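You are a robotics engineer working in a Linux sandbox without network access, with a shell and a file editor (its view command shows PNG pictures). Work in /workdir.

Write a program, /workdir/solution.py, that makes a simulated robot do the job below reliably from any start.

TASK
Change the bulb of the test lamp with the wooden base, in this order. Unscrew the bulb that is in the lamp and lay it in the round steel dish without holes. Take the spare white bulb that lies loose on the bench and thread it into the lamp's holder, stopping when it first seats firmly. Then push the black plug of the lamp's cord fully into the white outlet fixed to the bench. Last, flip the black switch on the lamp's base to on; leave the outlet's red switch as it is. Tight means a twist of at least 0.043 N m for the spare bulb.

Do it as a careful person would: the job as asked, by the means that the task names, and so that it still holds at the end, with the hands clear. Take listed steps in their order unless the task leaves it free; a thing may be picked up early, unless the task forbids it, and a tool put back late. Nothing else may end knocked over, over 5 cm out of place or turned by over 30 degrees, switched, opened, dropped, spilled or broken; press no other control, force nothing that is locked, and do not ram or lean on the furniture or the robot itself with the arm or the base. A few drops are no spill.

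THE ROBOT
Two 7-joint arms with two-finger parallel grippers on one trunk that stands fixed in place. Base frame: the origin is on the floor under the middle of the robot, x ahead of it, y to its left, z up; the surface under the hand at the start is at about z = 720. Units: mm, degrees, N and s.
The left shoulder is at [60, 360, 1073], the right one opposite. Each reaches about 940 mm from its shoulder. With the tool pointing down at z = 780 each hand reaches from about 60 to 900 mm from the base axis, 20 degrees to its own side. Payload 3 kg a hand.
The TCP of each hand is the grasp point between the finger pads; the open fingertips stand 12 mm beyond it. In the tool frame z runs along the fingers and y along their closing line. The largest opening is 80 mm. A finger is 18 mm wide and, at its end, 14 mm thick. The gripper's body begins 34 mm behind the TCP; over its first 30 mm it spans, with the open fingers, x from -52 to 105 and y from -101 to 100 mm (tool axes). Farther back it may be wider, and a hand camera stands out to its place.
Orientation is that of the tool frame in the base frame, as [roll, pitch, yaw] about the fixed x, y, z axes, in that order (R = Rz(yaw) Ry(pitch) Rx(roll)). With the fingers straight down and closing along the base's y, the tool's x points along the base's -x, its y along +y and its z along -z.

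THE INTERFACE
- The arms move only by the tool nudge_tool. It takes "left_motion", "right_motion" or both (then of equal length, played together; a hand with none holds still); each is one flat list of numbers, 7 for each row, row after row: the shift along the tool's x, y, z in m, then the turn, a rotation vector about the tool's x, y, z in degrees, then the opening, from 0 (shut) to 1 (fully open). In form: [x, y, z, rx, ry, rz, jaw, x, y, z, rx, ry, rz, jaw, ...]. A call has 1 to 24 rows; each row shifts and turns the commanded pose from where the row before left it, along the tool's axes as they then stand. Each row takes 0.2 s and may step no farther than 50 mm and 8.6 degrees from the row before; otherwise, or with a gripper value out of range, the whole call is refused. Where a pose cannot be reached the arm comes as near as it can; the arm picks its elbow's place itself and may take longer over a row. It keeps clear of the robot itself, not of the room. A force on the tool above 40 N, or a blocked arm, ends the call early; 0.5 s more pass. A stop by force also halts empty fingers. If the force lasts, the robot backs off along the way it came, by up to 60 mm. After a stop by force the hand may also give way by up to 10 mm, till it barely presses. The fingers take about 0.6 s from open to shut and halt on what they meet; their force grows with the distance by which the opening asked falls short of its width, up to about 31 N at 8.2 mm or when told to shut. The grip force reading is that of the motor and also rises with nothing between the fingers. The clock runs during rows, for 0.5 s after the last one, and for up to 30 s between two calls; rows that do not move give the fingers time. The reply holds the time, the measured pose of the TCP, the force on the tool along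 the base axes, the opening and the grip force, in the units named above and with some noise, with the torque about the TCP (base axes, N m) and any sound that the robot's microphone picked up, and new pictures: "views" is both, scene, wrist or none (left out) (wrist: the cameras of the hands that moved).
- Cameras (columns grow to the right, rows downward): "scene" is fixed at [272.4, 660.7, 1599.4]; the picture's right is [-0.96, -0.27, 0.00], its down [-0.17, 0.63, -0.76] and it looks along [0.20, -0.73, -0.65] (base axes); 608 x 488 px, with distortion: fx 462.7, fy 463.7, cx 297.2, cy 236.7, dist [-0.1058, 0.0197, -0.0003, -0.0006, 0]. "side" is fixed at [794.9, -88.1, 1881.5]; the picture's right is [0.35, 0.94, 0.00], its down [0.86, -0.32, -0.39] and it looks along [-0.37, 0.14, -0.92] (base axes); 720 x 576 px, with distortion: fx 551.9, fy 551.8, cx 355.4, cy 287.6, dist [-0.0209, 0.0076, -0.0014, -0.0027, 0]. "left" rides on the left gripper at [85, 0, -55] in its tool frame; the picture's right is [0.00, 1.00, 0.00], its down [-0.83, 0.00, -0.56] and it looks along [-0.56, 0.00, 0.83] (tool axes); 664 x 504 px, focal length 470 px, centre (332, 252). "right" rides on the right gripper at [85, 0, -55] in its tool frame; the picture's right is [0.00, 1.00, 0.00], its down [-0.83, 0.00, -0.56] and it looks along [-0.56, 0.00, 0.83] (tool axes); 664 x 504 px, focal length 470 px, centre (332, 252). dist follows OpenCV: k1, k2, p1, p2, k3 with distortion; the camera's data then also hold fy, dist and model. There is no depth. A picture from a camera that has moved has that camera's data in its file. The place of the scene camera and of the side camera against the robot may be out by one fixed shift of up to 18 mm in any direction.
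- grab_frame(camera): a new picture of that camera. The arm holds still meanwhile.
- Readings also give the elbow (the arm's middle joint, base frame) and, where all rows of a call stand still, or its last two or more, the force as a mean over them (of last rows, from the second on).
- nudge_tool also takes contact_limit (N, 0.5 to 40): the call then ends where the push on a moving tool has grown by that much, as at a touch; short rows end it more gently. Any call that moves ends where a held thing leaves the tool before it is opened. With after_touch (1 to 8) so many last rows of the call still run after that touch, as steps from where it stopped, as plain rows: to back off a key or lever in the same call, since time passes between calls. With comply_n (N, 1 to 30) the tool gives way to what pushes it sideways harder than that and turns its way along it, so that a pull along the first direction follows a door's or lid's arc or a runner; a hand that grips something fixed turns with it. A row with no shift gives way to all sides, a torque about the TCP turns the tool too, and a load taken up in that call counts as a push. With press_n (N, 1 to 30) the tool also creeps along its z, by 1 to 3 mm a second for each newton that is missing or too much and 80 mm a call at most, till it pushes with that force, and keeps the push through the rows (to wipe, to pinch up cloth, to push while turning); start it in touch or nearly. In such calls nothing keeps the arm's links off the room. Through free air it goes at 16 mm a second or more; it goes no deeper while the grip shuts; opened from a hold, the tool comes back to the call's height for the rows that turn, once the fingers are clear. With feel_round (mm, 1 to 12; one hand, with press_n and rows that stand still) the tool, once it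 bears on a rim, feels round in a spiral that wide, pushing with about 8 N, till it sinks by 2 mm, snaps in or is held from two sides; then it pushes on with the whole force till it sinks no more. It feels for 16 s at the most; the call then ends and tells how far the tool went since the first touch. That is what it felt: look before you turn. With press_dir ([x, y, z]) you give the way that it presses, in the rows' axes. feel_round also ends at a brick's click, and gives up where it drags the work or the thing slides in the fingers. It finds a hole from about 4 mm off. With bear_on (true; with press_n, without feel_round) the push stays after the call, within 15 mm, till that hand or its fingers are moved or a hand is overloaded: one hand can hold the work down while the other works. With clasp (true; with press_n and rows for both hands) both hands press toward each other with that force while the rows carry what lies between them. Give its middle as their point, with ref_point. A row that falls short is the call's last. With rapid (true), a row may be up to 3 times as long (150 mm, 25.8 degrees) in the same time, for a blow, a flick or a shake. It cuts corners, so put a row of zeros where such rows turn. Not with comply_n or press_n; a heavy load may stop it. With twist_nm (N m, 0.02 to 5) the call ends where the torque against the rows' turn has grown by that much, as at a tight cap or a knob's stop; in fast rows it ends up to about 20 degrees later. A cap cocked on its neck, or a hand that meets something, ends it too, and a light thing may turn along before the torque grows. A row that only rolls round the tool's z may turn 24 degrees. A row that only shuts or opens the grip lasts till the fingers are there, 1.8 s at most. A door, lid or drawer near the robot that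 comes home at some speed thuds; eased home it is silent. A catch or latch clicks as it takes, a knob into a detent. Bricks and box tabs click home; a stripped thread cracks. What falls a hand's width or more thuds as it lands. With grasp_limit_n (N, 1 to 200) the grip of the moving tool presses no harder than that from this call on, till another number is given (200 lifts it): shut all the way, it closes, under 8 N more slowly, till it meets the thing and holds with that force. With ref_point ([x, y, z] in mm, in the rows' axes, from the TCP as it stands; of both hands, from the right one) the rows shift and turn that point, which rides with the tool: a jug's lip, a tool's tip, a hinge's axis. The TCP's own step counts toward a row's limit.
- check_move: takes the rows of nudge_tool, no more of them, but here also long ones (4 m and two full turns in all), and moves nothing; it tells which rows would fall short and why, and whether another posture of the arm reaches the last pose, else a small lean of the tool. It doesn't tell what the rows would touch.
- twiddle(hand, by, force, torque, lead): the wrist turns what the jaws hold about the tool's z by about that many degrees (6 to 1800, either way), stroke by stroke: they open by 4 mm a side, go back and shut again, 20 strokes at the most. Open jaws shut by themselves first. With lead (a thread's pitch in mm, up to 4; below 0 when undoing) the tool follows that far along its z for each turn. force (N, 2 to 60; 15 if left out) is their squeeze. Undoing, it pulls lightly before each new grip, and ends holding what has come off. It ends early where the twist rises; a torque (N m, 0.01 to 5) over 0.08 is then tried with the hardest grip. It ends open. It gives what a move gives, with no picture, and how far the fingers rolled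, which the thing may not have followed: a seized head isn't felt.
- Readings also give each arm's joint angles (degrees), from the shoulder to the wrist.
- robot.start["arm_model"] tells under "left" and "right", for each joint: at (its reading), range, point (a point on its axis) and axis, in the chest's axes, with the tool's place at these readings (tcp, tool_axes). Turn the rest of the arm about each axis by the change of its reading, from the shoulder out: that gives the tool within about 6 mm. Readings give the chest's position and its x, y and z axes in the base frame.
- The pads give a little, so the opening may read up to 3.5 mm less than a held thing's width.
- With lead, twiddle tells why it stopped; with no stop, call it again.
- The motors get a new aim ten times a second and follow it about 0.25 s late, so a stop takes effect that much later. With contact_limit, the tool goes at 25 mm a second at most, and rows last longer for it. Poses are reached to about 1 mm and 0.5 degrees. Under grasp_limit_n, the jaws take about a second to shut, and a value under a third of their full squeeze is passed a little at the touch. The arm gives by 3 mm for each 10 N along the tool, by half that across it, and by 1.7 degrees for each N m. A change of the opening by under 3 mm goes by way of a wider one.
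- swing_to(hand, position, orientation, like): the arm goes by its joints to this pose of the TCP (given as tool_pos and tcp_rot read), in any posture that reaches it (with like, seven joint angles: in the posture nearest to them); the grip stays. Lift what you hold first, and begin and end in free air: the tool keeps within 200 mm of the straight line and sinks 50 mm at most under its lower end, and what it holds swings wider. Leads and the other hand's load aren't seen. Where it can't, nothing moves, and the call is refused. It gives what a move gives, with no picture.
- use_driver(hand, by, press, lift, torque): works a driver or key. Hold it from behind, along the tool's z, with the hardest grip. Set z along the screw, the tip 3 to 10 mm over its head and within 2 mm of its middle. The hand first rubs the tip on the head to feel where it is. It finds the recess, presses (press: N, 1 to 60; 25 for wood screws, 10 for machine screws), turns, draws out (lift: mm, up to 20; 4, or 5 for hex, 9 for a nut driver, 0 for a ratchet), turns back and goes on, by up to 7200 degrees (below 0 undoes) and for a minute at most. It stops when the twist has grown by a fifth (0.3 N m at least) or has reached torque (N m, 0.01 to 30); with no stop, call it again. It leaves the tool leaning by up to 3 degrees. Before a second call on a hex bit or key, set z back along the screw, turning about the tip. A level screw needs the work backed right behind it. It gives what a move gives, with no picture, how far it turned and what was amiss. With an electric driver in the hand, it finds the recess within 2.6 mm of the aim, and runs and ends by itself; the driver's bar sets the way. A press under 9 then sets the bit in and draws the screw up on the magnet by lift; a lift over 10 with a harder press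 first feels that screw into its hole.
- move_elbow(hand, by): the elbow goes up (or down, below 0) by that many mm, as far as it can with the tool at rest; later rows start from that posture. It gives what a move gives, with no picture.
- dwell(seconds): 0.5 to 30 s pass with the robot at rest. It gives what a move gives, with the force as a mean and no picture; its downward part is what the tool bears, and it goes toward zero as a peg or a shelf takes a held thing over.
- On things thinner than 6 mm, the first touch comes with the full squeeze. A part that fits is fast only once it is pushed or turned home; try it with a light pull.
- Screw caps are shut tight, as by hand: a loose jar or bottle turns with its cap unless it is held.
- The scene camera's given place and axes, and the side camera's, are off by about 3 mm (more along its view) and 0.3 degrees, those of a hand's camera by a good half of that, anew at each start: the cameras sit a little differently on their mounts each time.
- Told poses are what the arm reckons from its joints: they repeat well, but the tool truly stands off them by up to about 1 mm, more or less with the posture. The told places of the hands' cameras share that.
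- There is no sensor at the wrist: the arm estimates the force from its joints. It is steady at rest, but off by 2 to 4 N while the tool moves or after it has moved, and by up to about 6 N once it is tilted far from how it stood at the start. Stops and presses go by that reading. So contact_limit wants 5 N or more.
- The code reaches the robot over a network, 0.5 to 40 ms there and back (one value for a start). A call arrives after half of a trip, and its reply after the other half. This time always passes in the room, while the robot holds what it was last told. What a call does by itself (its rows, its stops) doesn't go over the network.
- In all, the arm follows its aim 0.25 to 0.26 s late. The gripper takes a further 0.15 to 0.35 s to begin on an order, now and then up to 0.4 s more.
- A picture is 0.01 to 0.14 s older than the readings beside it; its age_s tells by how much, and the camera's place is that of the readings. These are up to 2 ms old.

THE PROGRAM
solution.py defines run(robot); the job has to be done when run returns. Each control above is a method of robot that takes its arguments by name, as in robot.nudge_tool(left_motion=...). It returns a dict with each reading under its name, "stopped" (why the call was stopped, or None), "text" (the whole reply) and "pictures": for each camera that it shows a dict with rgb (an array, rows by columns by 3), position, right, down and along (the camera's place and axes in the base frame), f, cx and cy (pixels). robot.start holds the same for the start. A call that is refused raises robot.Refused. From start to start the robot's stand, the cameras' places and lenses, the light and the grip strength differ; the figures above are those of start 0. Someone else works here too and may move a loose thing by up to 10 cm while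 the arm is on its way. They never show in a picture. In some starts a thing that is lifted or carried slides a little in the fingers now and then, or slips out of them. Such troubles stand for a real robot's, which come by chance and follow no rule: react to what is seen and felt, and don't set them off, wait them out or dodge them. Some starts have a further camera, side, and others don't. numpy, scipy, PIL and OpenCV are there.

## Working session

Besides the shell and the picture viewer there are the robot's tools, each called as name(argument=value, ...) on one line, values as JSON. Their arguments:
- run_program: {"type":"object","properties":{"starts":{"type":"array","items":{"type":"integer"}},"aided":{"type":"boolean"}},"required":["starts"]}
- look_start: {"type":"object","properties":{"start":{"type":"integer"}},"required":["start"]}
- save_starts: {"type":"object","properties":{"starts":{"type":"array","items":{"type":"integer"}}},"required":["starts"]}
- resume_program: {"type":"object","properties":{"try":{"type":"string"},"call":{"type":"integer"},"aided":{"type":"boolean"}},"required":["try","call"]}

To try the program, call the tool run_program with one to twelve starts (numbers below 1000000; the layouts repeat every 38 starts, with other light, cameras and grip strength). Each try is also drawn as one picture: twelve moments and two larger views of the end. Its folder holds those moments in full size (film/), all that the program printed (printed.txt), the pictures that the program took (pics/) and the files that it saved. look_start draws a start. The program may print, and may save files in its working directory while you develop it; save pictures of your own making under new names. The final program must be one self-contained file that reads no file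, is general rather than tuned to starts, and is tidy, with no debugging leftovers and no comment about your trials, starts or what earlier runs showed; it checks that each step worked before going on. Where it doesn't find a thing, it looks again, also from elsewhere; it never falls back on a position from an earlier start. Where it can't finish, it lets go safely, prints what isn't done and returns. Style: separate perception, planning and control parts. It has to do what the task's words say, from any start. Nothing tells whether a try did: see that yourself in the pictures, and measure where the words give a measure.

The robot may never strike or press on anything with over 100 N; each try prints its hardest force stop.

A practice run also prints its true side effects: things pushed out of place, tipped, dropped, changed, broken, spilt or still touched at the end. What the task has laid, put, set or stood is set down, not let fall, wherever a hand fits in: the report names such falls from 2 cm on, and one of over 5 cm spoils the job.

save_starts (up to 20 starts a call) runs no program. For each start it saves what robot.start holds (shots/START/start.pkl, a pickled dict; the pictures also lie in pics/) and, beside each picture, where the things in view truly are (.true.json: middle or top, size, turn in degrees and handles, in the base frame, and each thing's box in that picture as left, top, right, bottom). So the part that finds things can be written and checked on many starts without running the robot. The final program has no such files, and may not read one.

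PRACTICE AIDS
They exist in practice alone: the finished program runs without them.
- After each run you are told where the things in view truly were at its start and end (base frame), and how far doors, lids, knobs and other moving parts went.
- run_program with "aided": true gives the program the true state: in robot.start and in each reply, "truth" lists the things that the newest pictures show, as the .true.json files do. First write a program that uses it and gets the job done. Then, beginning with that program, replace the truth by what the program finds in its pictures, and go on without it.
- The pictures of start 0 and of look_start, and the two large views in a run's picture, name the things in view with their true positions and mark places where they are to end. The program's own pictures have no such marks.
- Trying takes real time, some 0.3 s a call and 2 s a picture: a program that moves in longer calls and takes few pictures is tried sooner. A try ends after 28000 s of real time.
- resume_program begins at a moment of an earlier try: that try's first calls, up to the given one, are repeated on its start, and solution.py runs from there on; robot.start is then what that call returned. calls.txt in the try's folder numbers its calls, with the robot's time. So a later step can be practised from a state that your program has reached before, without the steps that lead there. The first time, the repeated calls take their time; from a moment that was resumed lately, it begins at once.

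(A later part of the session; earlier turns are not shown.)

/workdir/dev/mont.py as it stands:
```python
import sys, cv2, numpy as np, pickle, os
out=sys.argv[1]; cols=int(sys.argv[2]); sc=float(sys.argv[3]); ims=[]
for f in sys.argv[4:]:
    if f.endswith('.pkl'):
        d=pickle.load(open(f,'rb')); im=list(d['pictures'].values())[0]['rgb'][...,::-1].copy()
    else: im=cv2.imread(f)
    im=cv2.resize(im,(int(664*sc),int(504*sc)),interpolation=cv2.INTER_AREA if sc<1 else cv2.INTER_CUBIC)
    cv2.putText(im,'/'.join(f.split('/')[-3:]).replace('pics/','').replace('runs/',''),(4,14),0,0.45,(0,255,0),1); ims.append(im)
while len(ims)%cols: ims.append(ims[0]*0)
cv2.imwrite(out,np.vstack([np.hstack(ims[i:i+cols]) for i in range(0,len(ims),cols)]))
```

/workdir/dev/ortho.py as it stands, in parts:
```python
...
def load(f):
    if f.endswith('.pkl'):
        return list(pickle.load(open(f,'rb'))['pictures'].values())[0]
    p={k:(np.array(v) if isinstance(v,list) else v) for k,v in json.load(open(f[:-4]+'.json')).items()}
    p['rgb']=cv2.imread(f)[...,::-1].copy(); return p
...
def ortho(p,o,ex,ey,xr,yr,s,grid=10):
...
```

View /tmp/m.png

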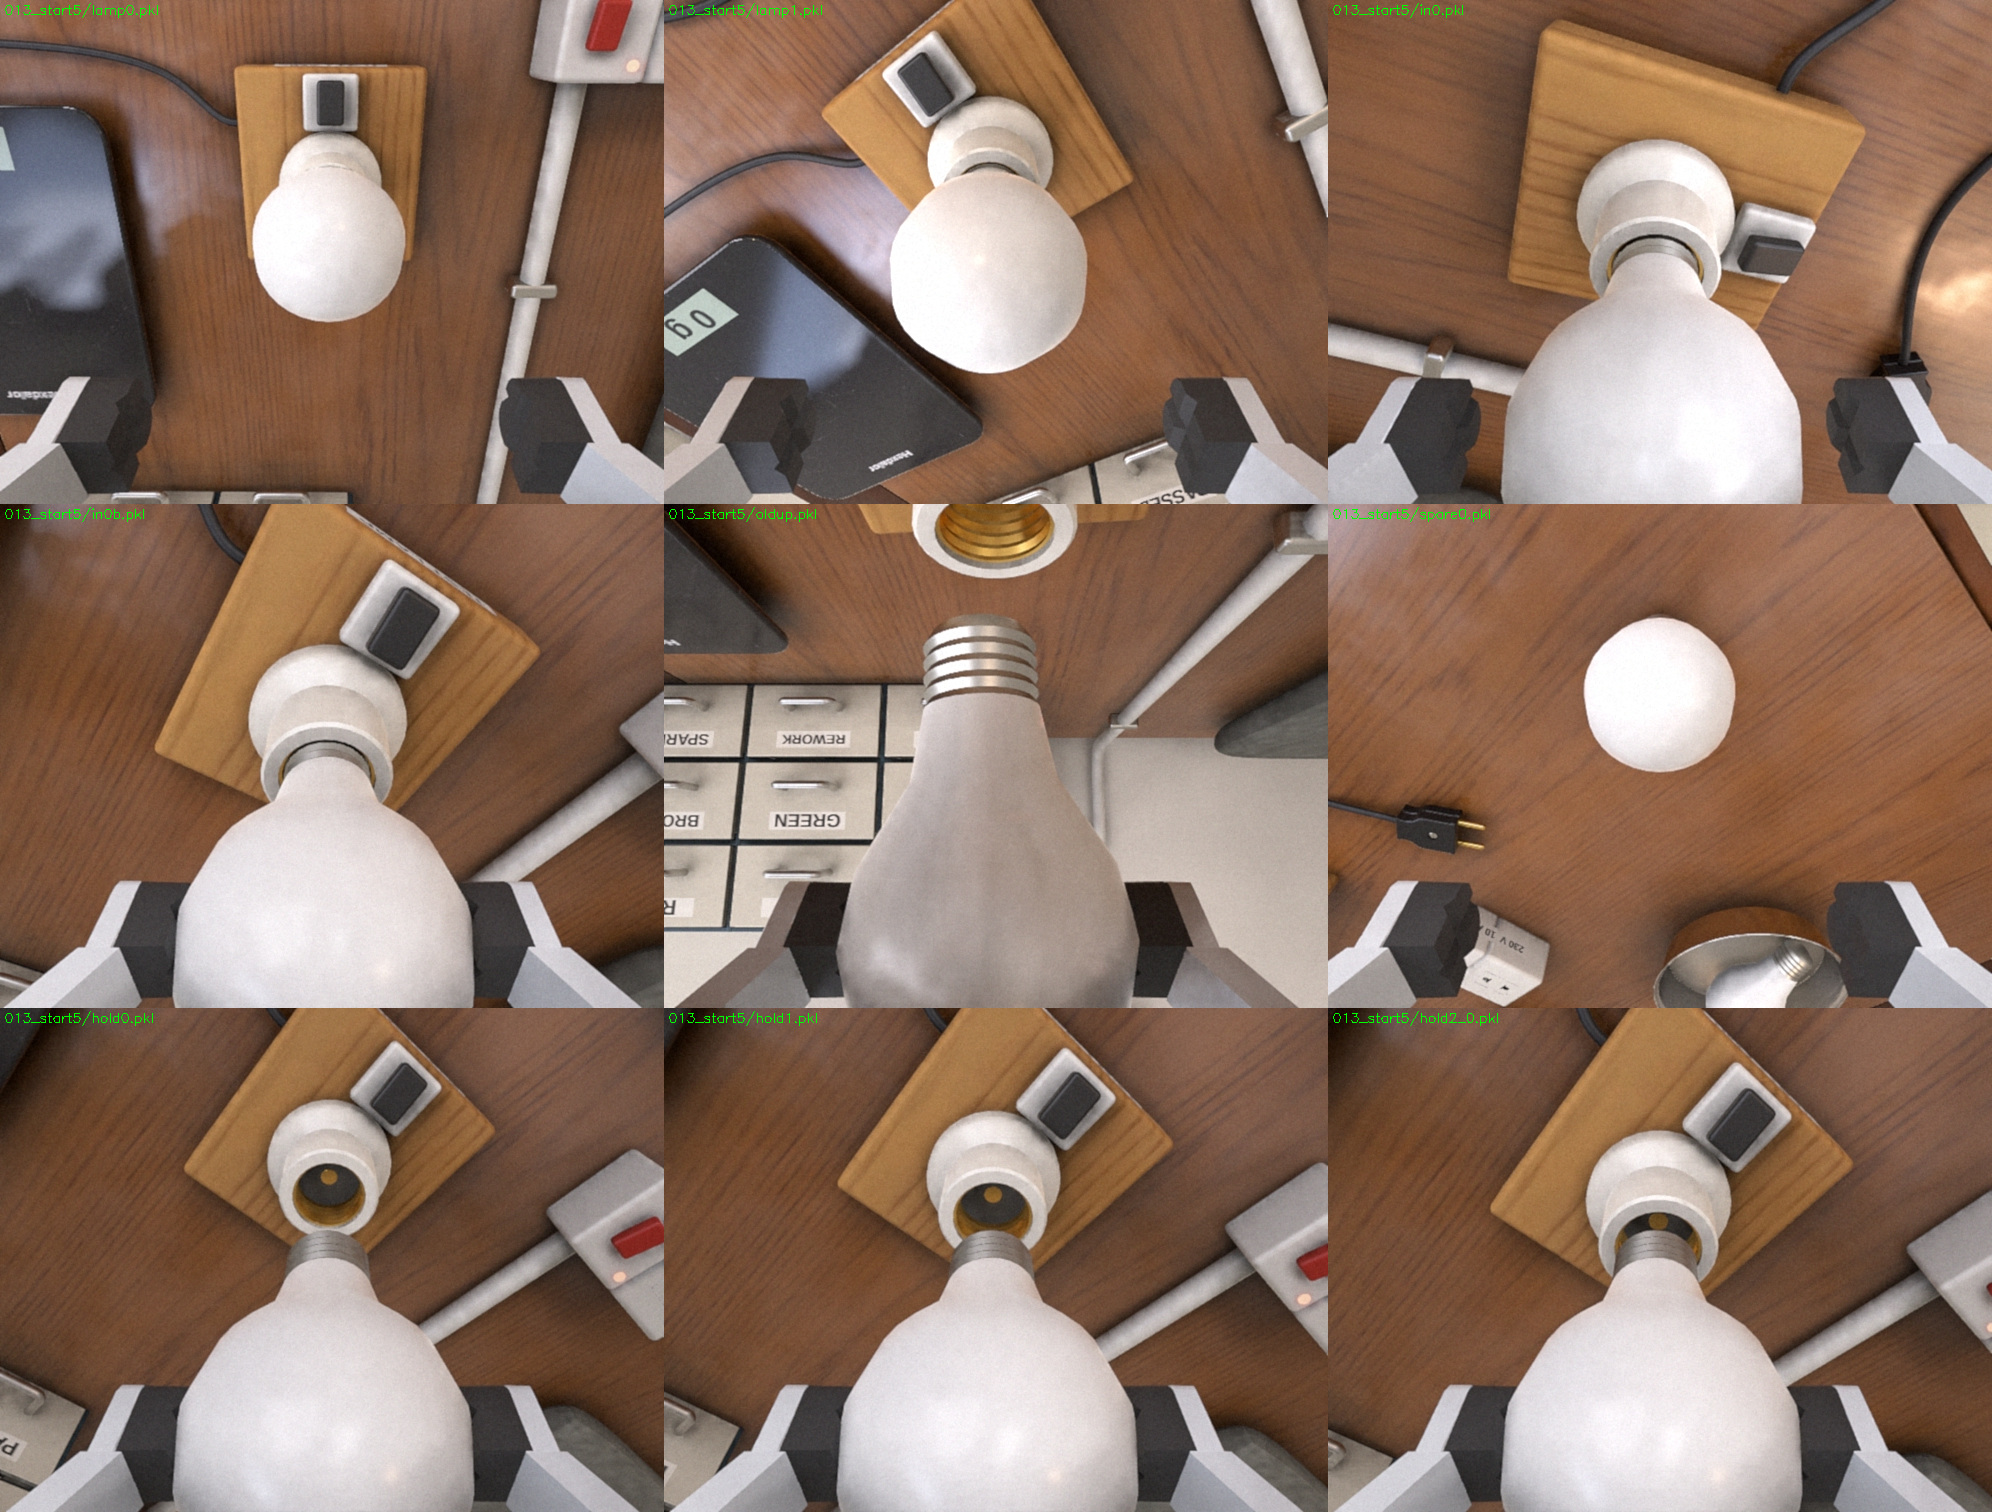

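```bash
cd /workdir && python3 dev/mont.py /tmp/m.png 3 1 runs/013_start11/{outlet,plug0,plug2,plug4,plug5,plug6,plug8}.pkl runs/013_start9/{plug9,sw1}.pkl
```

```text
(no output)
```

View /tmp/m.png

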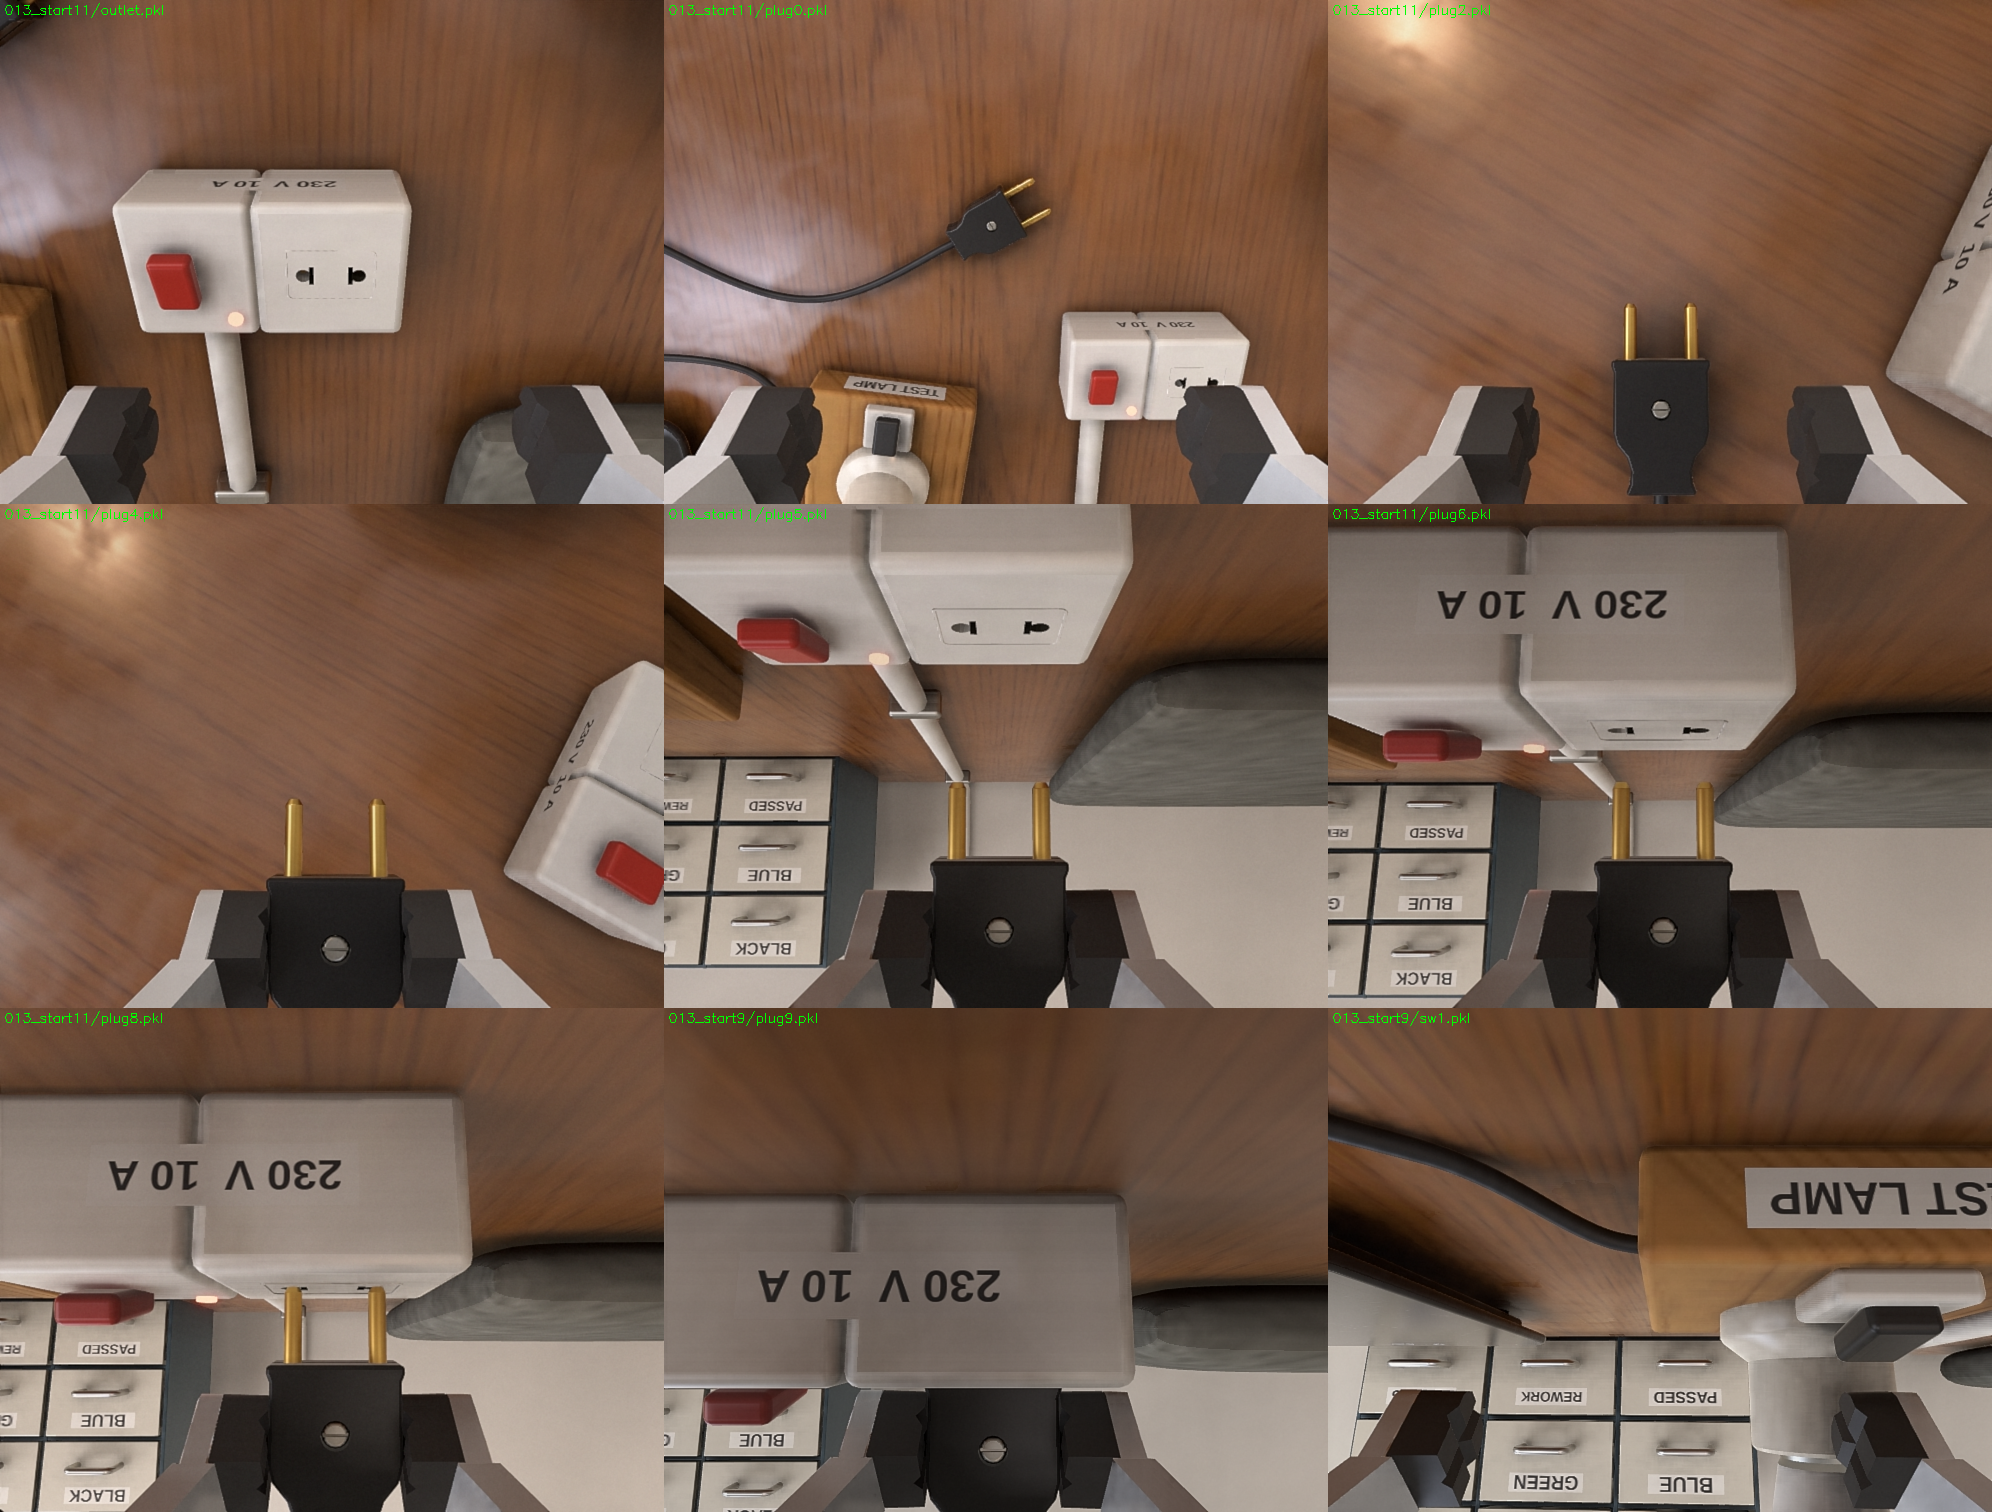

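```bash
cd /workdir && ls runs/003_start0 && cat > /tmp/o.py <<'E'
import sys; sys.path.insert(0,'dev')
from ortho import *
a=ortho(load('runs/013_start5/hold0.pkl'),[700,-180,742],[1,0,0],[0,1,0],(-75,65),(-65,65),6)
b=ortho(load('runs/003_start0/lamp_side.pkl'),[700,-130,720],[0,1,0],[0,0,-1],(-70,70),(-130,0),6)
cv2.imwrite('/tmp/m.png',np.hstack([a,b]))
p=load('runs/003_start0/lamp_side.pkl'); print({k:v for k,v in p.items() if k!='rgb'})
d=pickle.load(open('runs/013_start5/hold0.pkl','rb'))
for t in d['truth']: print(t)
print(d['read'].keys()); print({k:v for k,v in d['pictures']['right'].items() if k!='rgb'})
E
python3 /tmp/o.py
```

```text
calls.txt
dish.pkl
film
film.png
hand.pkl
hand2.pkl
lamp_obl.pkl
lamp_side.pkl
lamp_top.pkl
out_obl.pkl
out_top.pkl
over.pkl
pics
plug_obl.pkl
plug_top.pkl
printed.txt
solution.py
spare_side.pkl
spare_top.pkl
{'position': array([ 580.3, -301.7,  949.9]), 'right': array([-0.8647,  0.5022, -0.0079]), 'down': array([0.3234, 0.5686, 0.7563]), 'along': array([ 0.3843,  0.6515, -0.6541]), 'f': 470.5, 'cx': 332.0, 'cy': 252.0, 'age_s': 0.091}
{'name': 'test lamp', 'centre': [698.0, -181.0, 751.0], 'size': [100.0, 110.0, 62.0], 'yaw': -85.0, 'tilt': 0, 'foot_top_z': [720.0, 782.0]}
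{'name': 'lamp bulb', 'centre': [476.0, 148.0, 758.0], 'size': [60.0, 57.0, 99.0], 'yaw': 132.0, 'tilt': 76, 'foot_top_z': [710.0, 806.0]}
{'name': 'parts dish', 'top': [480.0, 140.0, 734.0], 'size': [94.0, 94.0], 'yaw': -90.0}
{'name': 'black lamp plug', 'centre': [535.0, -109.0, 727.0], 'size': [29.0, 15.0, 54.0], 'yaw': -150.0, 'tilt': 90, 'foot_top_z': [720.0, 735.0]}
{'name': 'bench outlet', 'centre': [907.0, -31.0, 927.0], 'size': [114.0, 626.0, 418.0], 'yaw': -90.0, 'tilt': 0, 'foot_top_z': [718.0, 1136.0]}
{'name': 'lamp switch', 'centre': [659.0, -184.0, 755.0], 'moves': 'turns', 'axis': [-0.08, 1.0, 0.0], 'pivot': [660.0, -184.0, 752.0], 'now': -12.0, 'shut_open': [-12.0, 12.0]}
{'name': 'spare bulb', 'centre': [703.0, -180.0, 873.0], 'size': [60.0, 57.0, 99.0], 'yaw': -90.0, 'tilt': 0, 'foot_top_z': [823.0, 923.0]}
{'name': 'outlet switch', 'centre': [621.0, -52.0, 759.0], 'moves': 'turns', 'axis': [0.0, 1.0, 0.0], 'pivot': [620.0, -52.0, 757.0], 'now': 12.0, 'shut_open': [-12.0, 12.0]}
{'name': 'lamp cord', 'centre': [585.0, -327.0, 723.0], 'corners': [[676.0, -233.0, 732.0], [549.0, -132.0, 727.0], [531.0, -443.0, 722.0], [598.0, -456.0, 722.0]], 'top_z': 732.0}
{'name': 'kitchen scale', 'centre': [770.0, -390.0, 729.0], 'size': [170.0, 220.0, 18.0], 'yaw': -90.0, 'tilt': 0, 'foot_top_z': [720.0, 738.0]}
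{'name': 'kitchen scale tare button', 'centre': [684.0, -445.0, 739.0], 'handles': [[684.0, -445.0, 741.0]], 'moves': 'slides', 'axis': [0.0, 0.0, -1.0], 'now': -0.0, 'shut_open': [0.0, 2.0]}
{'name': 'black-plug drawer', 'centre': [1042.0, -218.0, 879.0], 'handles': [[953.0, -218.0, 877.0]], 'moves': 'slides', 'axis': [-1.0, 0.0, 0.0], 'now': 0.0, 'shut_open': [0.0, 117.0]}
{'name': 'blue-plug drawer', 'centre': [1042.0, -218.0, 813.0], 'handles': [[953.0, -218.0, 811.0]], 'moves': 'slides', 'axis': [-1.0, 0.0, 0.0], 'now': 0.0, 'shut_open': [0.0, 117.0]}
{'name': 'grey-plug drawer', 'centre': [1042.0, -330.0, 879.0], 'handles': [[953.0, -330.0, 877.0]], 'moves': 'slides', 'axis': [-1.0, 0.0, 0.0], 'now': 0.0, 'shut_open': [0.0, 117.0]}
{'name': 'passed-goods drawer', 'centre': [1042.0, -218.0, 747.0], 'handles': [[953.0, -218.0, 745.0]], 'moves': 'slides', 'axis': [-1.0, 0.0, 0.0], 'now': 0.0, 'shut_open': [0.0, 117.0]}
{'name': 'green-plug drawer', 'centre': [1042.0, -330.0, 813.0], 'handles': [[953.0, -330.0, 811.0]], 'moves': 'slides', 'axis': [-1.0, 0.0, 0.0], 'now': 0.0, 'shut_open': [0.0, 117.0]}
dict_keys(['stopped', 'text', 'clock', 'left_tool_pos', 'left_tcp_rot', 'left_ft_force', 'left_torque', 'left_finger_gap', 'left_grip_force', 'left_joint angles', 'left_elbow', 'right_tool_pos', 'right_tcp_rot', 'right_ft_force', 'right_torque', 'right_finger_gap', 'right_grip_force', 'right_joint angles', 'right_elbow', "right joints allow a turn about the tool's z of", 'chest position', 'chest axes', 'truth'])
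{'position': array([ 644.1, -240.9,  949.3]), 'right': array([-7.088e-01,  7.054e-01,  3.000e-04]), 'down': array([0.5853, 0.588 , 0.5583]), 'along': array([ 0.3936,  0.3959, -0.8297]), 'f': 470.5, 'cx': 332.0, 'cy': 252.0, 'age_s': 0.052}
```

View /tmp/m.png

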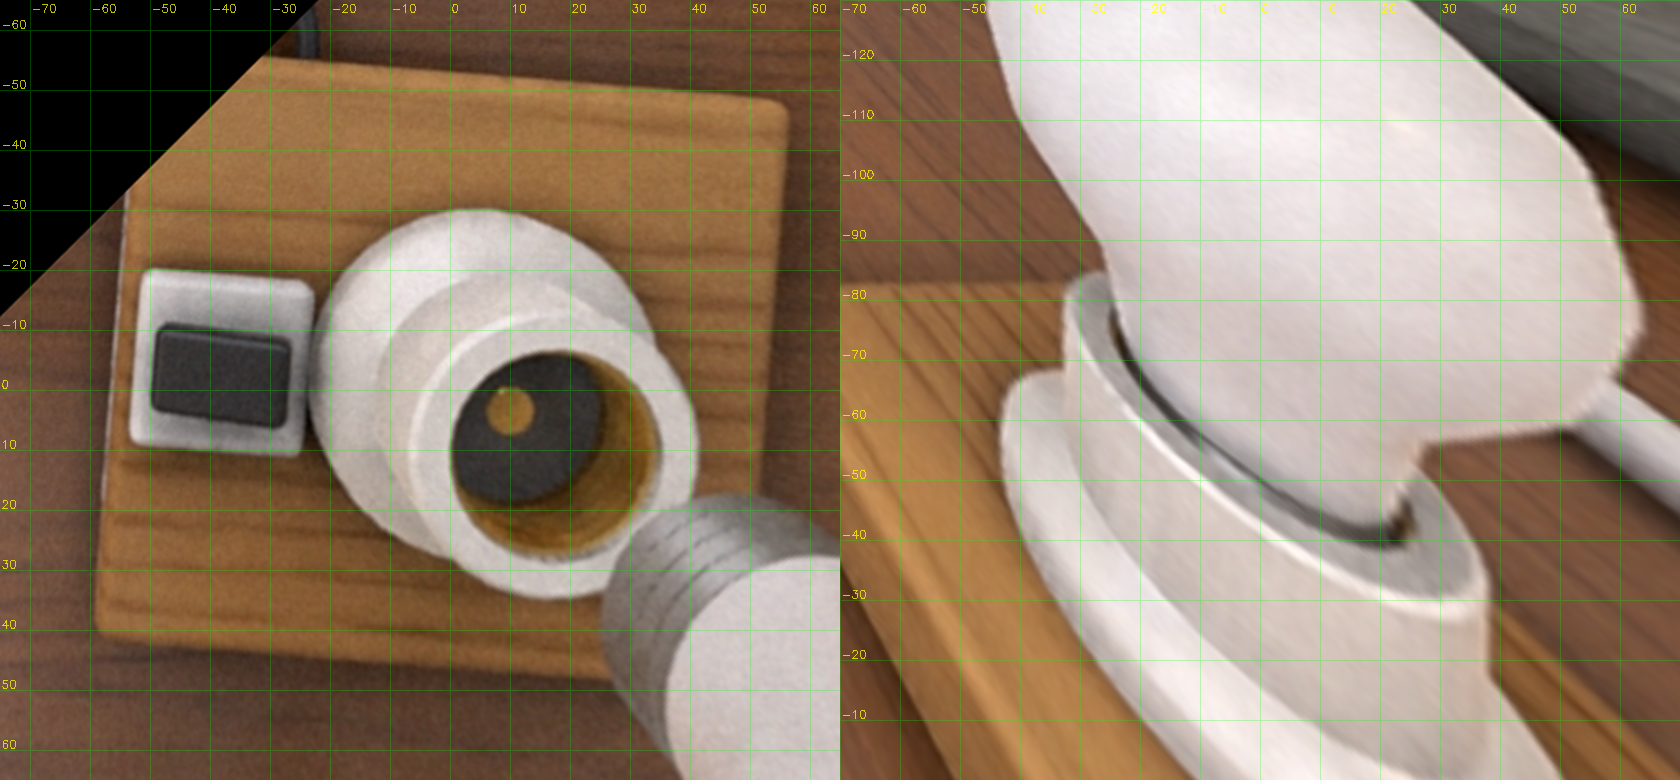

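```bash
cd /workdir && cat > dev/p0_head.py <<'E'
"""Change the test lamp's bulb, plug the lamp in and switch it on.

The right hand does the work and looks with its own camera. The file has five parts: geometry, the shapes of the
things, perception (finding those shapes in pictures), planning (poses that keep clear and can be reached), control
(moving the arm), and last the job that ties them together. Units are mm, degrees and N.
"""
from dataclasses import dataclass

import cv2
import numpy as np
from scipy.spatial.transform import Rotation

BENCH_Z = 720.0


# ----------------------------------------------------------------------------------------------------------------------
# Geometry
# ----------------------------------------------------------------------------------------------------------------------

UP = np.array([0.0, 0.0, 1.0])


def turn(axis, degrees):
    return Rotation.from_euler(axis, degrees, degrees=True).as_matrix()


def turn_between(a, b):
    """The smallest rotation that takes the direction a to the direction b."""
    return Rotation.align_vectors([b], [a])[0].as_matrix()


def wrap(degrees):
    return (degrees + 180.0) % 360.0 - 180.0


def flat_distance(a, b):
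    return float(np.hypot(a[0] - b[0], a[1] - b[1]))


class Pose:
    """A frame, given by its origin p and its axes (the columns of R)."""

    def __init__(self, p=(0, 0, 0), R=None):
        self.p = np.array(p, float)
        self.R = np.eye(3) if R is None else np.array(R, float)

    def __matmul__(self, other):
        return Pose(self.p + self.R @ other.p, self.R @ other.R)

    def __call__(self, points):
        return np.asarray(points, float) @ self.R.T + self.p

    def inverse(self):
        return Pose(-self.R.T @ self.p, self.R.T)

    def shifted(self, shift):
        return Pose(self.p + shift, self.R)

    def raised(self, height):
        return self.shifted(height * UP)

    def at_height(self, z):
        return self.raised(z - self.p[2])

    @property
    def heading(self):
        return float(np.degrees(np.arctan2(self.R[1, 0], self.R[0, 0])))

    @property
    def tilt(self):
        return float(np.degrees(np.arccos(np.clip(self.R[2, 2], -1, 1))))


def lathe(profile, centre=(0, 0), sides=48):
    """Vertices of a solid of revolution about z, from (radius, z) pairs."""
    angles = np.linspace(0, 2 * np.pi, sides, endpoint=False)
    return np.array([(centre[0] + r * np.cos(a), centre[1] + r * np.sin(a), z) for r, z in profile for a in angles])


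def grid(xs, ys, zs):
    return np.array([(x, y, z) for x in xs for y in ys for z in zs], float)


def rounded_box(xs, ys, zs, radius):
    """Vertices of a box between the given limits, with its edges rounded."""
    corners = grid(*[(low + radius, high - radius) for low, high in (xs, ys, zs)])
    ball = lathe([(radius * np.cos(a), radius * np.sin(a)) for a in np.linspace(-np.pi / 2, np.pi / 2, 7)], sides=12)
    return (corners[:, None] + ball).reshape(-1, 3)


E
cat > dev/p2_core.py <<'E'
# ----------------------------------------------------------------------------------------------------------------------
# Perception
# ----------------------------------------------------------------------------------------------------------------------

# For each tone, the mix of red, green and blue that falls most when passing out of a part of that tone.
EDGE_MIX = {
    "white": (0.0, 0.3, 0.7),
    "hollow": (0.0, -0.3, -0.7),
    "black": (-1.0, -0.3, 0.0),
    "yellow": (0.0, 2.0, -2.0),
    "steel": (-1.3, 0.0, 1.3),
    "red": (1.0, -1.0, 0.0),
}
LEAST_EDGE = 0.012


class View:
    """A white-balanced picture, with the poses of the camera and of the tool when it was taken."""

    def __init__(self, image, camera, focal, centre, tool, gap):
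        self.image, self.camera, self.focal, self.centre, self.tool = image, camera, focal, centre, tool
        self._mixes = {}
        self.blind = np.zeros(image.shape[:2], np.uint8)
        for side in (-1, 1):
            finger = grid((-13, 13), (side * (gap / 2 - 3), side * (gap / 2 + 22)), (-30, 15))
            self.blind |= self.cover(self.outline(tool(finger))[0], 0)

    def project(self, points):
        local = self.camera.inverse()(points)
        return local[..., :2] / np.maximum(local[..., 2:], 1.0) * self.focal + self.centre

    def at_height(self, pixels, z):
        """Where the lines of sight through these pixels cross the level z."""
        rays = np.c_[(pixels - self.centre) / self.focal, np.ones(len(pixels))] @ self.camera.R.T
        return self.camera.p + rays * (z - self.camera.p[2]) / np.minimum(rays[:, 2:], -1e-3)

    def lookup(self, layer, pixels, outside):
        """The values of a picture-sized layer at these pixels."""
        cols, rows = np.moveaxis(np.rint(pixels).astype(int), -1, 0)
        inside = (cols >= 3) & (cols < layer.shape[1] - 3) & (rows >= 3) & (rows < layer.shape[0] - 3)
        return np.where(inside, layer[rows * inside, cols * inside], outside)

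    def outline(self, vertices):
        """Points along the outline of a convex solid: their pixels, outward normals and places in space."""
        pixels = self.project(vertices)
        ring = cv2.convexHull(pixels.astype(np.float32), returnPoints=False).ravel()
        ring = np.append(ring, ring[0])
        sides = np.diff(pixels[ring], axis=0)
        lengths = np.linalg.norm(sides, axis=1) + 1e-9
        way = np.r_[0, np.cumsum(lengths)]
        stations = np.linspace(0, way[-1], int(np.clip(way[-1] / 2.5, 8, 300)), endpoint=False)
        places = np.stack([np.interp(stations, way, vertices[ring, k]) for k in range(3)], axis=1)
        along = (sides / lengths[:, None])[np.searchsorted(way, stations, "right") - 1]
        return self.project(places), np.c_[along[:, 1], -along[:, 0]], places

    def cover(self, outline, margin):
        """A mask of what lies inside an outline or within so many pixels of it."""
        mask = np.zeros(self.image.shape[:2], np.uint8)
        polygon = np.rint(np.clip(outline, -5000, 5000)).astype(np.int32)
        cv2.fillPoly(mask, [polygon], 1)
        return cv2.polylines(mask, [polygon], True, 1, 2 * margin + 1)

    def edges(self, tone, pixels, normals, reach):
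        """How far along each normal the edge of a part of that tone lies, and how strong it is."""
        if tone not in self._mixes:
            self._mixes[tone] = cv2.GaussianBlur(self.image @ np.float32(EDGE_MIX[tone]), (0, 0), 0.8)
        steps = np.arange(-reach - 1, reach + 1.1, 0.5)
        spots = (pixels[:, None] + normals[:, None] * steps[:, None]).astype(np.float32)
        profile = cv2.remap(self._mixes[tone], spots, None, cv2.INTER_LINEAR, borderMode=cv2.BORDER_REPLICATE)
        fall = profile[:, :-2] - profile[:, 2:]
        before, middle, after = fall[:, :-2], fall[:, 1:-1], fall[:, 2:]
        steps = steps[2:-2]
        peaks = middle * ((middle >= before) & (middle > after))
        best = np.argmax(peaks * np.exp(-0.7 * (steps / reach) ** 2), axis=1)
        before, peak, after = (values[np.arange(len(best)), best] for values in (before, peaks, after))
        fine = 0.25 * (after - before) / np.maximum(2 * peak - before - after, 1e-6)
        return steps[best] + np.clip(fine, -0.25, 0.25), peak


def visible_outlines(view, parts, pose, in_front):
    """For each part, the stretch of its outline that nothing hides and that stands out from what is behind it."""
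    outlines = [view.outline(pose(part.vertices)) for part in parts]
    covers = [view.cover(outline[0], 2) for outline in outlines]
    blind = view.blind
    for vertices in in_front:
        blind = blind | view.cover(view.outline(vertices)[0], 4)
    for i, (part, (pixels, normals, places)) in enumerate(zip(parts, outlines)):
        hidden = view.lookup(blind, pixels, 1)
        for j, other in enumerate(parts):
            if j > i or (j < i and other.tone == part.tone):
                hidden = hidden | view.lookup(covers[j], pixels, 1)
        shown = hidden == 0
        if part.tone and shown.any():
            yield part, pixels[shown], normals[shown], places[shown]


def fit(views, parts, guess, play, reach=10, in_front=()):
    """Move a shape until its outlines lie on the edges in the pictures.

    play tells how far the guess may be off: shifts along, then turns about the base's x, y and z. Returns the pose
    and the share of the outline that found its edge.
    """
    pose, support = guess, 0.0
    stiffness = 1.0 / np.r_[play[:3], np.radians(play[3:])] ** 2
    for width in [w for w in (30, 20, 14, 10, 7, 5, 4, 3) if w <= reach] + [2, 2, 2]:
        slopes, offsets, strengths = [], [], []
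        for view in views:
            for part, pixels, normals, places in visible_outlines(view, parts, pose, in_front):
                offset, strength = view.edges(part.tone, pixels, normals, width)
                local = view.camera.inverse()(places)
                slope = np.c_[normals, -(normals * local[:, :2]).sum(axis=1) / local[:, 2]]
                slope = (slope * view.focal / local[:, 2:]) @ view.camera.R.T
                slopes.append(np.c_[slope, np.cross(places - pose.p, slope)])
                offsets.append(offset)
                strengths.append(strength)
        if sum(map(len, offsets)) < 20:
            return guess, 0.0
        slopes, offsets, strengths = map(np.concatenate, (slopes, offsets, strengths))
        trust = np.clip(strengths / LEAST_EDGE - 0.7, 0, 3) / 3
        gone = np.r_[pose.p - guess.p, Rotation.from_matrix(pose.R @ guess.R.T).as_rotvec()]
        step = np.zeros(6)
        for scale in np.geomspace(width / 2, width / 4, 4):
            weighted = slopes.T * trust / (1 + ((offsets - slopes @ step) / scale) ** 2)
            step = np.linalg.solve(weighted @ slopes + np.diag(stiffness), weighted @ offsets - stiffness * gone)
        pose = Pose(pose.p + step[:3], Rotation.from_rotvec(step[3:]).as_matrix() @ pose.R)
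        support = float(np.mean((np.abs(offsets - slopes @ step) < 1.3) & (strengths > LEAST_EDGE)))
    return pose, support


E
cat > dev/dl.py <<'E'
"""dev helpers"""
import pickle, glob, os, sys, numpy as np, cv2
from dataclasses import dataclass
def use(*names):
    g=sys._getframe(1).f_globals
    for n in names: exec(compile(open('/workdir/dev/'+n+'.py').read(),n,'exec'),globals())
    g.update({k:v for k,v in globals().items() if not k.startswith('__')})
@dataclass
class Part:
    tone:str
    vertices:np.ndarray
_w={}
def white(run):
    if run not in _w:
        im=pickle.load(open(run+'/over.pkl','rb'))['pictures']['right']['rgb'].astype(np.float32)
        im=cv2.blur(im,(5,5)).reshape(-1,3); m=im.min(1)
        lo,hi=np.percentile(m,[95,99]); c=np.median(im[(m>=lo)&(m<=hi)],0); _w[run]=c/c.mean()*255
    return _w[run]
def load(f,delta=(0,0,0)):
    d=pickle.load(open(f,'rb')); p=d['pictures']['right']
    R=Rotation.from_matrix(np.array([p['right'],p['down'],p['along']]).T).as_matrix()
    r=d['read']; tool=Pose(r['right_tool_pos'],Rotation.from_euler('xyz',r['right_tcp_rot'],degrees=True).as_matrix())
    v=View((p['rgb']/white(os.path.dirname(f))).astype(np.float32),Pose(p['position']+R@np.array(delta,float),R),p['f'],np.array([p['cx'],p['cy']])-.5,tool,r['right_finger_gap'])
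    v.truth={t['name']:t for t in d.get('truth',[])}; v.name=f; v.gap=r['right_finger_gap']
    return v
RUNS=sorted(glob.glob('/workdir/runs/013_start*'))+['/workdir/runs/012_start%d'%i for i in (1,2,3,4,6)]
def draw(v,items,size=500,pad=15,text='',in_front=()):
    pts=[]
    for parts,pose in items:
        for part,px,n,pl in visible_outlines(v,parts,pose,in_front):
            o,s=v.edges(part.tone,px,n,2); pts+=[(p,(abs(a)<1.3)&(b>LEAST_EDGE)) for p,a,b in zip(px,o,s)]
    P=np.array([p for p,_ in pts]) if pts else np.array([[0,0],[664,504]]); c=(P.min(0)+P.max(0))/2; w=(P.max(0)-P.min(0)).max()+2*pad; k=size/w
    M=np.array([[k,0,size/2-k*c[0]],[0,k,size/2-k*c[1]]])
    im=cv2.warpAffine(np.clip(v.image[...,::-1]*255,0,255).astype(np.uint8),M,(size,size),flags=cv2.INTER_CUBIC)
    for p,ok in pts: cv2.circle(im,tuple(np.rint((M[:,:2]@p+M[:,2])*16).astype(int)),14,(0,255,0) if ok else (0,0,255),-1,cv2.LINE_AA,4)
    cv2.putText(im,'/'.join(getattr(v,'name','').split('/')[-2:])[4:-4]+' '+text,(3,12),0,.42,(0,255,255),1); return im
def sheet(ims,cols,out='/tmp/m.png'):
    ims=list(ims)
    while len(ims)%cols: ims.append(ims[0]*0)
    cv2.imwrite(out,np.vstack([np.hstack(ims[i:i+cols]) for i in range(0,len(ims),cols)]))
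def calibrate(build,phi,cases,fixed=(),rounds=4,prior=1.0,minsup=.4):
    """cases: list of dict(view,guess,play,front,[pick]); refines phi (dict)."""
    keys=[k for k in phi if k not in fixed]; phi=dict(phi); phi0=dict(phi)
    for it in range(rounds):
        base=build(**phi); alt=[build(**{**phi,k:phi[k]+.05}) for k in keys]
        H=np.eye(len(keys))/prior**2; g=np.array([phi0[k]-phi[k] for k in keys])/prior**2; sup=[]; res=[]
        for c in cases:
            v=c['view']; idx=c.get('pick',range(len(base))); parts=[base[i] for i in idx]
            pose,s=fit([v],parts,c['guess'],c['play'],c.get('reach',10),c.get('front',())); c['pose']=pose; c['sup']=s; sup.append(s)
            if s<minsup: continue
            A=[];b=[];w=[]
            for part,px,n,pl in visible_outlines(v,parts,pose,c.get('front',())):
                i=[j for j,q in enumerate(base) if q is part][0]
                o,st=v.edges(part.tone,px,n,3 if it<rounds-2 else 2)
                loc=v.camera.inverse()(pl); sl=np.c_[n,-(n*loc[:,:2]).sum(1)/loc[:,2]]; sl=(sl*v.focal/loc[:,2:])@v.camera.R.T
                uv=v.project(pose(part.vertices)); t=np.c_[-n[:,1],n[:,0]]
                i1=np.argmax((n+1e-3*t)@uv.T,1); i0=np.argmax((n-1e-3*t)@uv.T,1)
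                L=((uv[i1]-uv[i0])*t).sum(1); fr=np.clip(((px-uv[i0])*t).sum(1)/np.where(abs(L)<1e-6,1,L),0,1)[:,None]
                J=np.stack([((((a[i].vertices-part.vertices)[i0]*(1-fr)+(a[i].vertices-part.vertices)[i1]*fr)@pose.R.T)*sl).sum(1)/.05 for a in alt],1)
                A.append(np.c_[sl,np.cross(pl-pose.p,sl),J]); b.append(o); w.append(np.clip(st/LEAST_EDGE-.7,0,3)/3/(1+(o/(1.0 if it<rounds-2 else .6))**2))
            A,b,w=map(np.concatenate,(A,b,w)); res.append(np.sqrt((w*b*b).sum()/w.sum()))
            N=(A.T*w)@A; r=(A.T*w)@b; pl=np.array(c['play'],float); st=1/np.r_[pl[:3],np.radians(pl[3:])]**2
            N[:6,:6]+=np.diag(st); r[:6]-=st*np.r_[pose.p-c['guess'].p,Rotation.from_matrix(pose.R@c['guess'].R.T).as_rotvec()]
            K=N[6:,:6]@np.linalg.inv(N[:6,:6]); H+=N[6:,6:]-K@N[:6,6:]; g+=r[6:]-K@r[:6]
        d=np.linalg.solve(H,g)*1.3
        for k,x in zip(keys,d): phi[k]+=x
        print(it,'sup %.2f min %.2f res %.3f step %.2f'%(np.mean(sup),min(sup),np.mean(res),abs(d).max()),flush=True)
    print({k:round(float(x),2) for k,x in phi.items()})
    return phi
E
cat > dev/c_lamp.py <<'E'
from dl import *
use('p0_head','p2_core')
def build(x0=-60,x1=50,y=50,h=20,rb=2.5,fr=28,fz=26,fr2=27,hr=19,hz=62,br=13.7,bz=62,sx0=-57,sx1=-29,sy=14,sz=31,rx0=-53.5,rx1=-32.5,ry=7,rz=6):
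    rock=rounded_box((rx0+43,rx1+43),(-ry,ry),(0,rz),1.5)@turn('y',-12).T+[-43,0,32]
    return [Part('yellow',rounded_box((x0,x0+110),(-y,y),(0,h),rb)),
      Part('white',lathe([(fr,h),(fr2,fz)])),
      Part('white',rounded_box((sx0,sx1),(-sy,sy),(h,sz),2)),
      Part('black',rock),
      Part('white',lathe([(hr,30),(hr,hz-1),(hr-1,hz)])),
      Part('hollow',lathe([(br,bz)]))]
import inspect
phi={k:p.default for k,p in inspect.signature(build).parameters.items()}
BULB=[lathe([(15,-69),(16,-38),(24,-22)]),lathe([(32*np.cos(a),32*np.sin(a)) for a in np.linspace(-1.2,1.57,12)])]
def lamp_truth(v):
    t=v.truth['test lamp']; R=turn('z',t['yaw']+90); return Pose(np.array([*t['centre'][:2],720])+R@[5,0,0],R)
def cases(names,runs):
    cs=[]
    for r in runs:
        for n in names:
            f=f'{r}/{n}.pkl'
            if not os.path.exists(f): continue
            v=load(f)
            if 'test lamp' not in v.truth: continue
            fr=[b+np.array(v.truth[k]['centre'])+[0,0,19] for k in('lamp bulb','spare bulb') if k in v.truth for b in BULB]
            cs.append(dict(view=v,guess=lamp_truth(v),play=(5,5,3,.3,.3,3),front=fr,reach=14))
    return cs
if __name__=='__main__':
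    cs=cases(['lamp0','lamp1','hold0','hold1','in0','un0b'],RUNS[:8])
    phi=calibrate(build,phi,cs,fixed=('x1',),rounds=6,prior=2,minsup=.25)
    sheet([draw(c['view'],[(build(**phi),c['pose'])],in_front=c['front'],text='%.2f'%c['sup']) for c in cs[:6]],3)
E
cd dev && time python3 c_lamp.py
```

```text
0 sup 0.76 min 0.57 res 0.558 step 6.17
1 sup 0.81 min 0.60 res 0.446 step 0.83
2 sup 0.82 min 0.71 res 0.407 step 0.31
3 sup 0.83 min 0.72 res 0.406 step 0.31
4 sup 0.83 min 0.71 res 0.309 step 0.28
5 sup 0.82 min 0.63 res 0.301 step 0.10
{'x0': -60.38, 'x1': 50.0, 'y': 50.11, 'h': 24.19, 'rb': 2.95, 'fr': 28.0, 'fz': 20.04, 'fr2': 30.18, 'hr': 20.47, 'hz': 60.71, 'br': 14.71, 'bz': 61.69, 'sx0': -57.64, 'sx1': -29.42, 'sy': 14.18, 'sz': 31.01, 'rx0': -54.3, 'rx1': -32.7, 'ry': 6.87, 'rz': 6.34}
real	0m14.024s
user	0m13.651s
sys	0m0.417s
```

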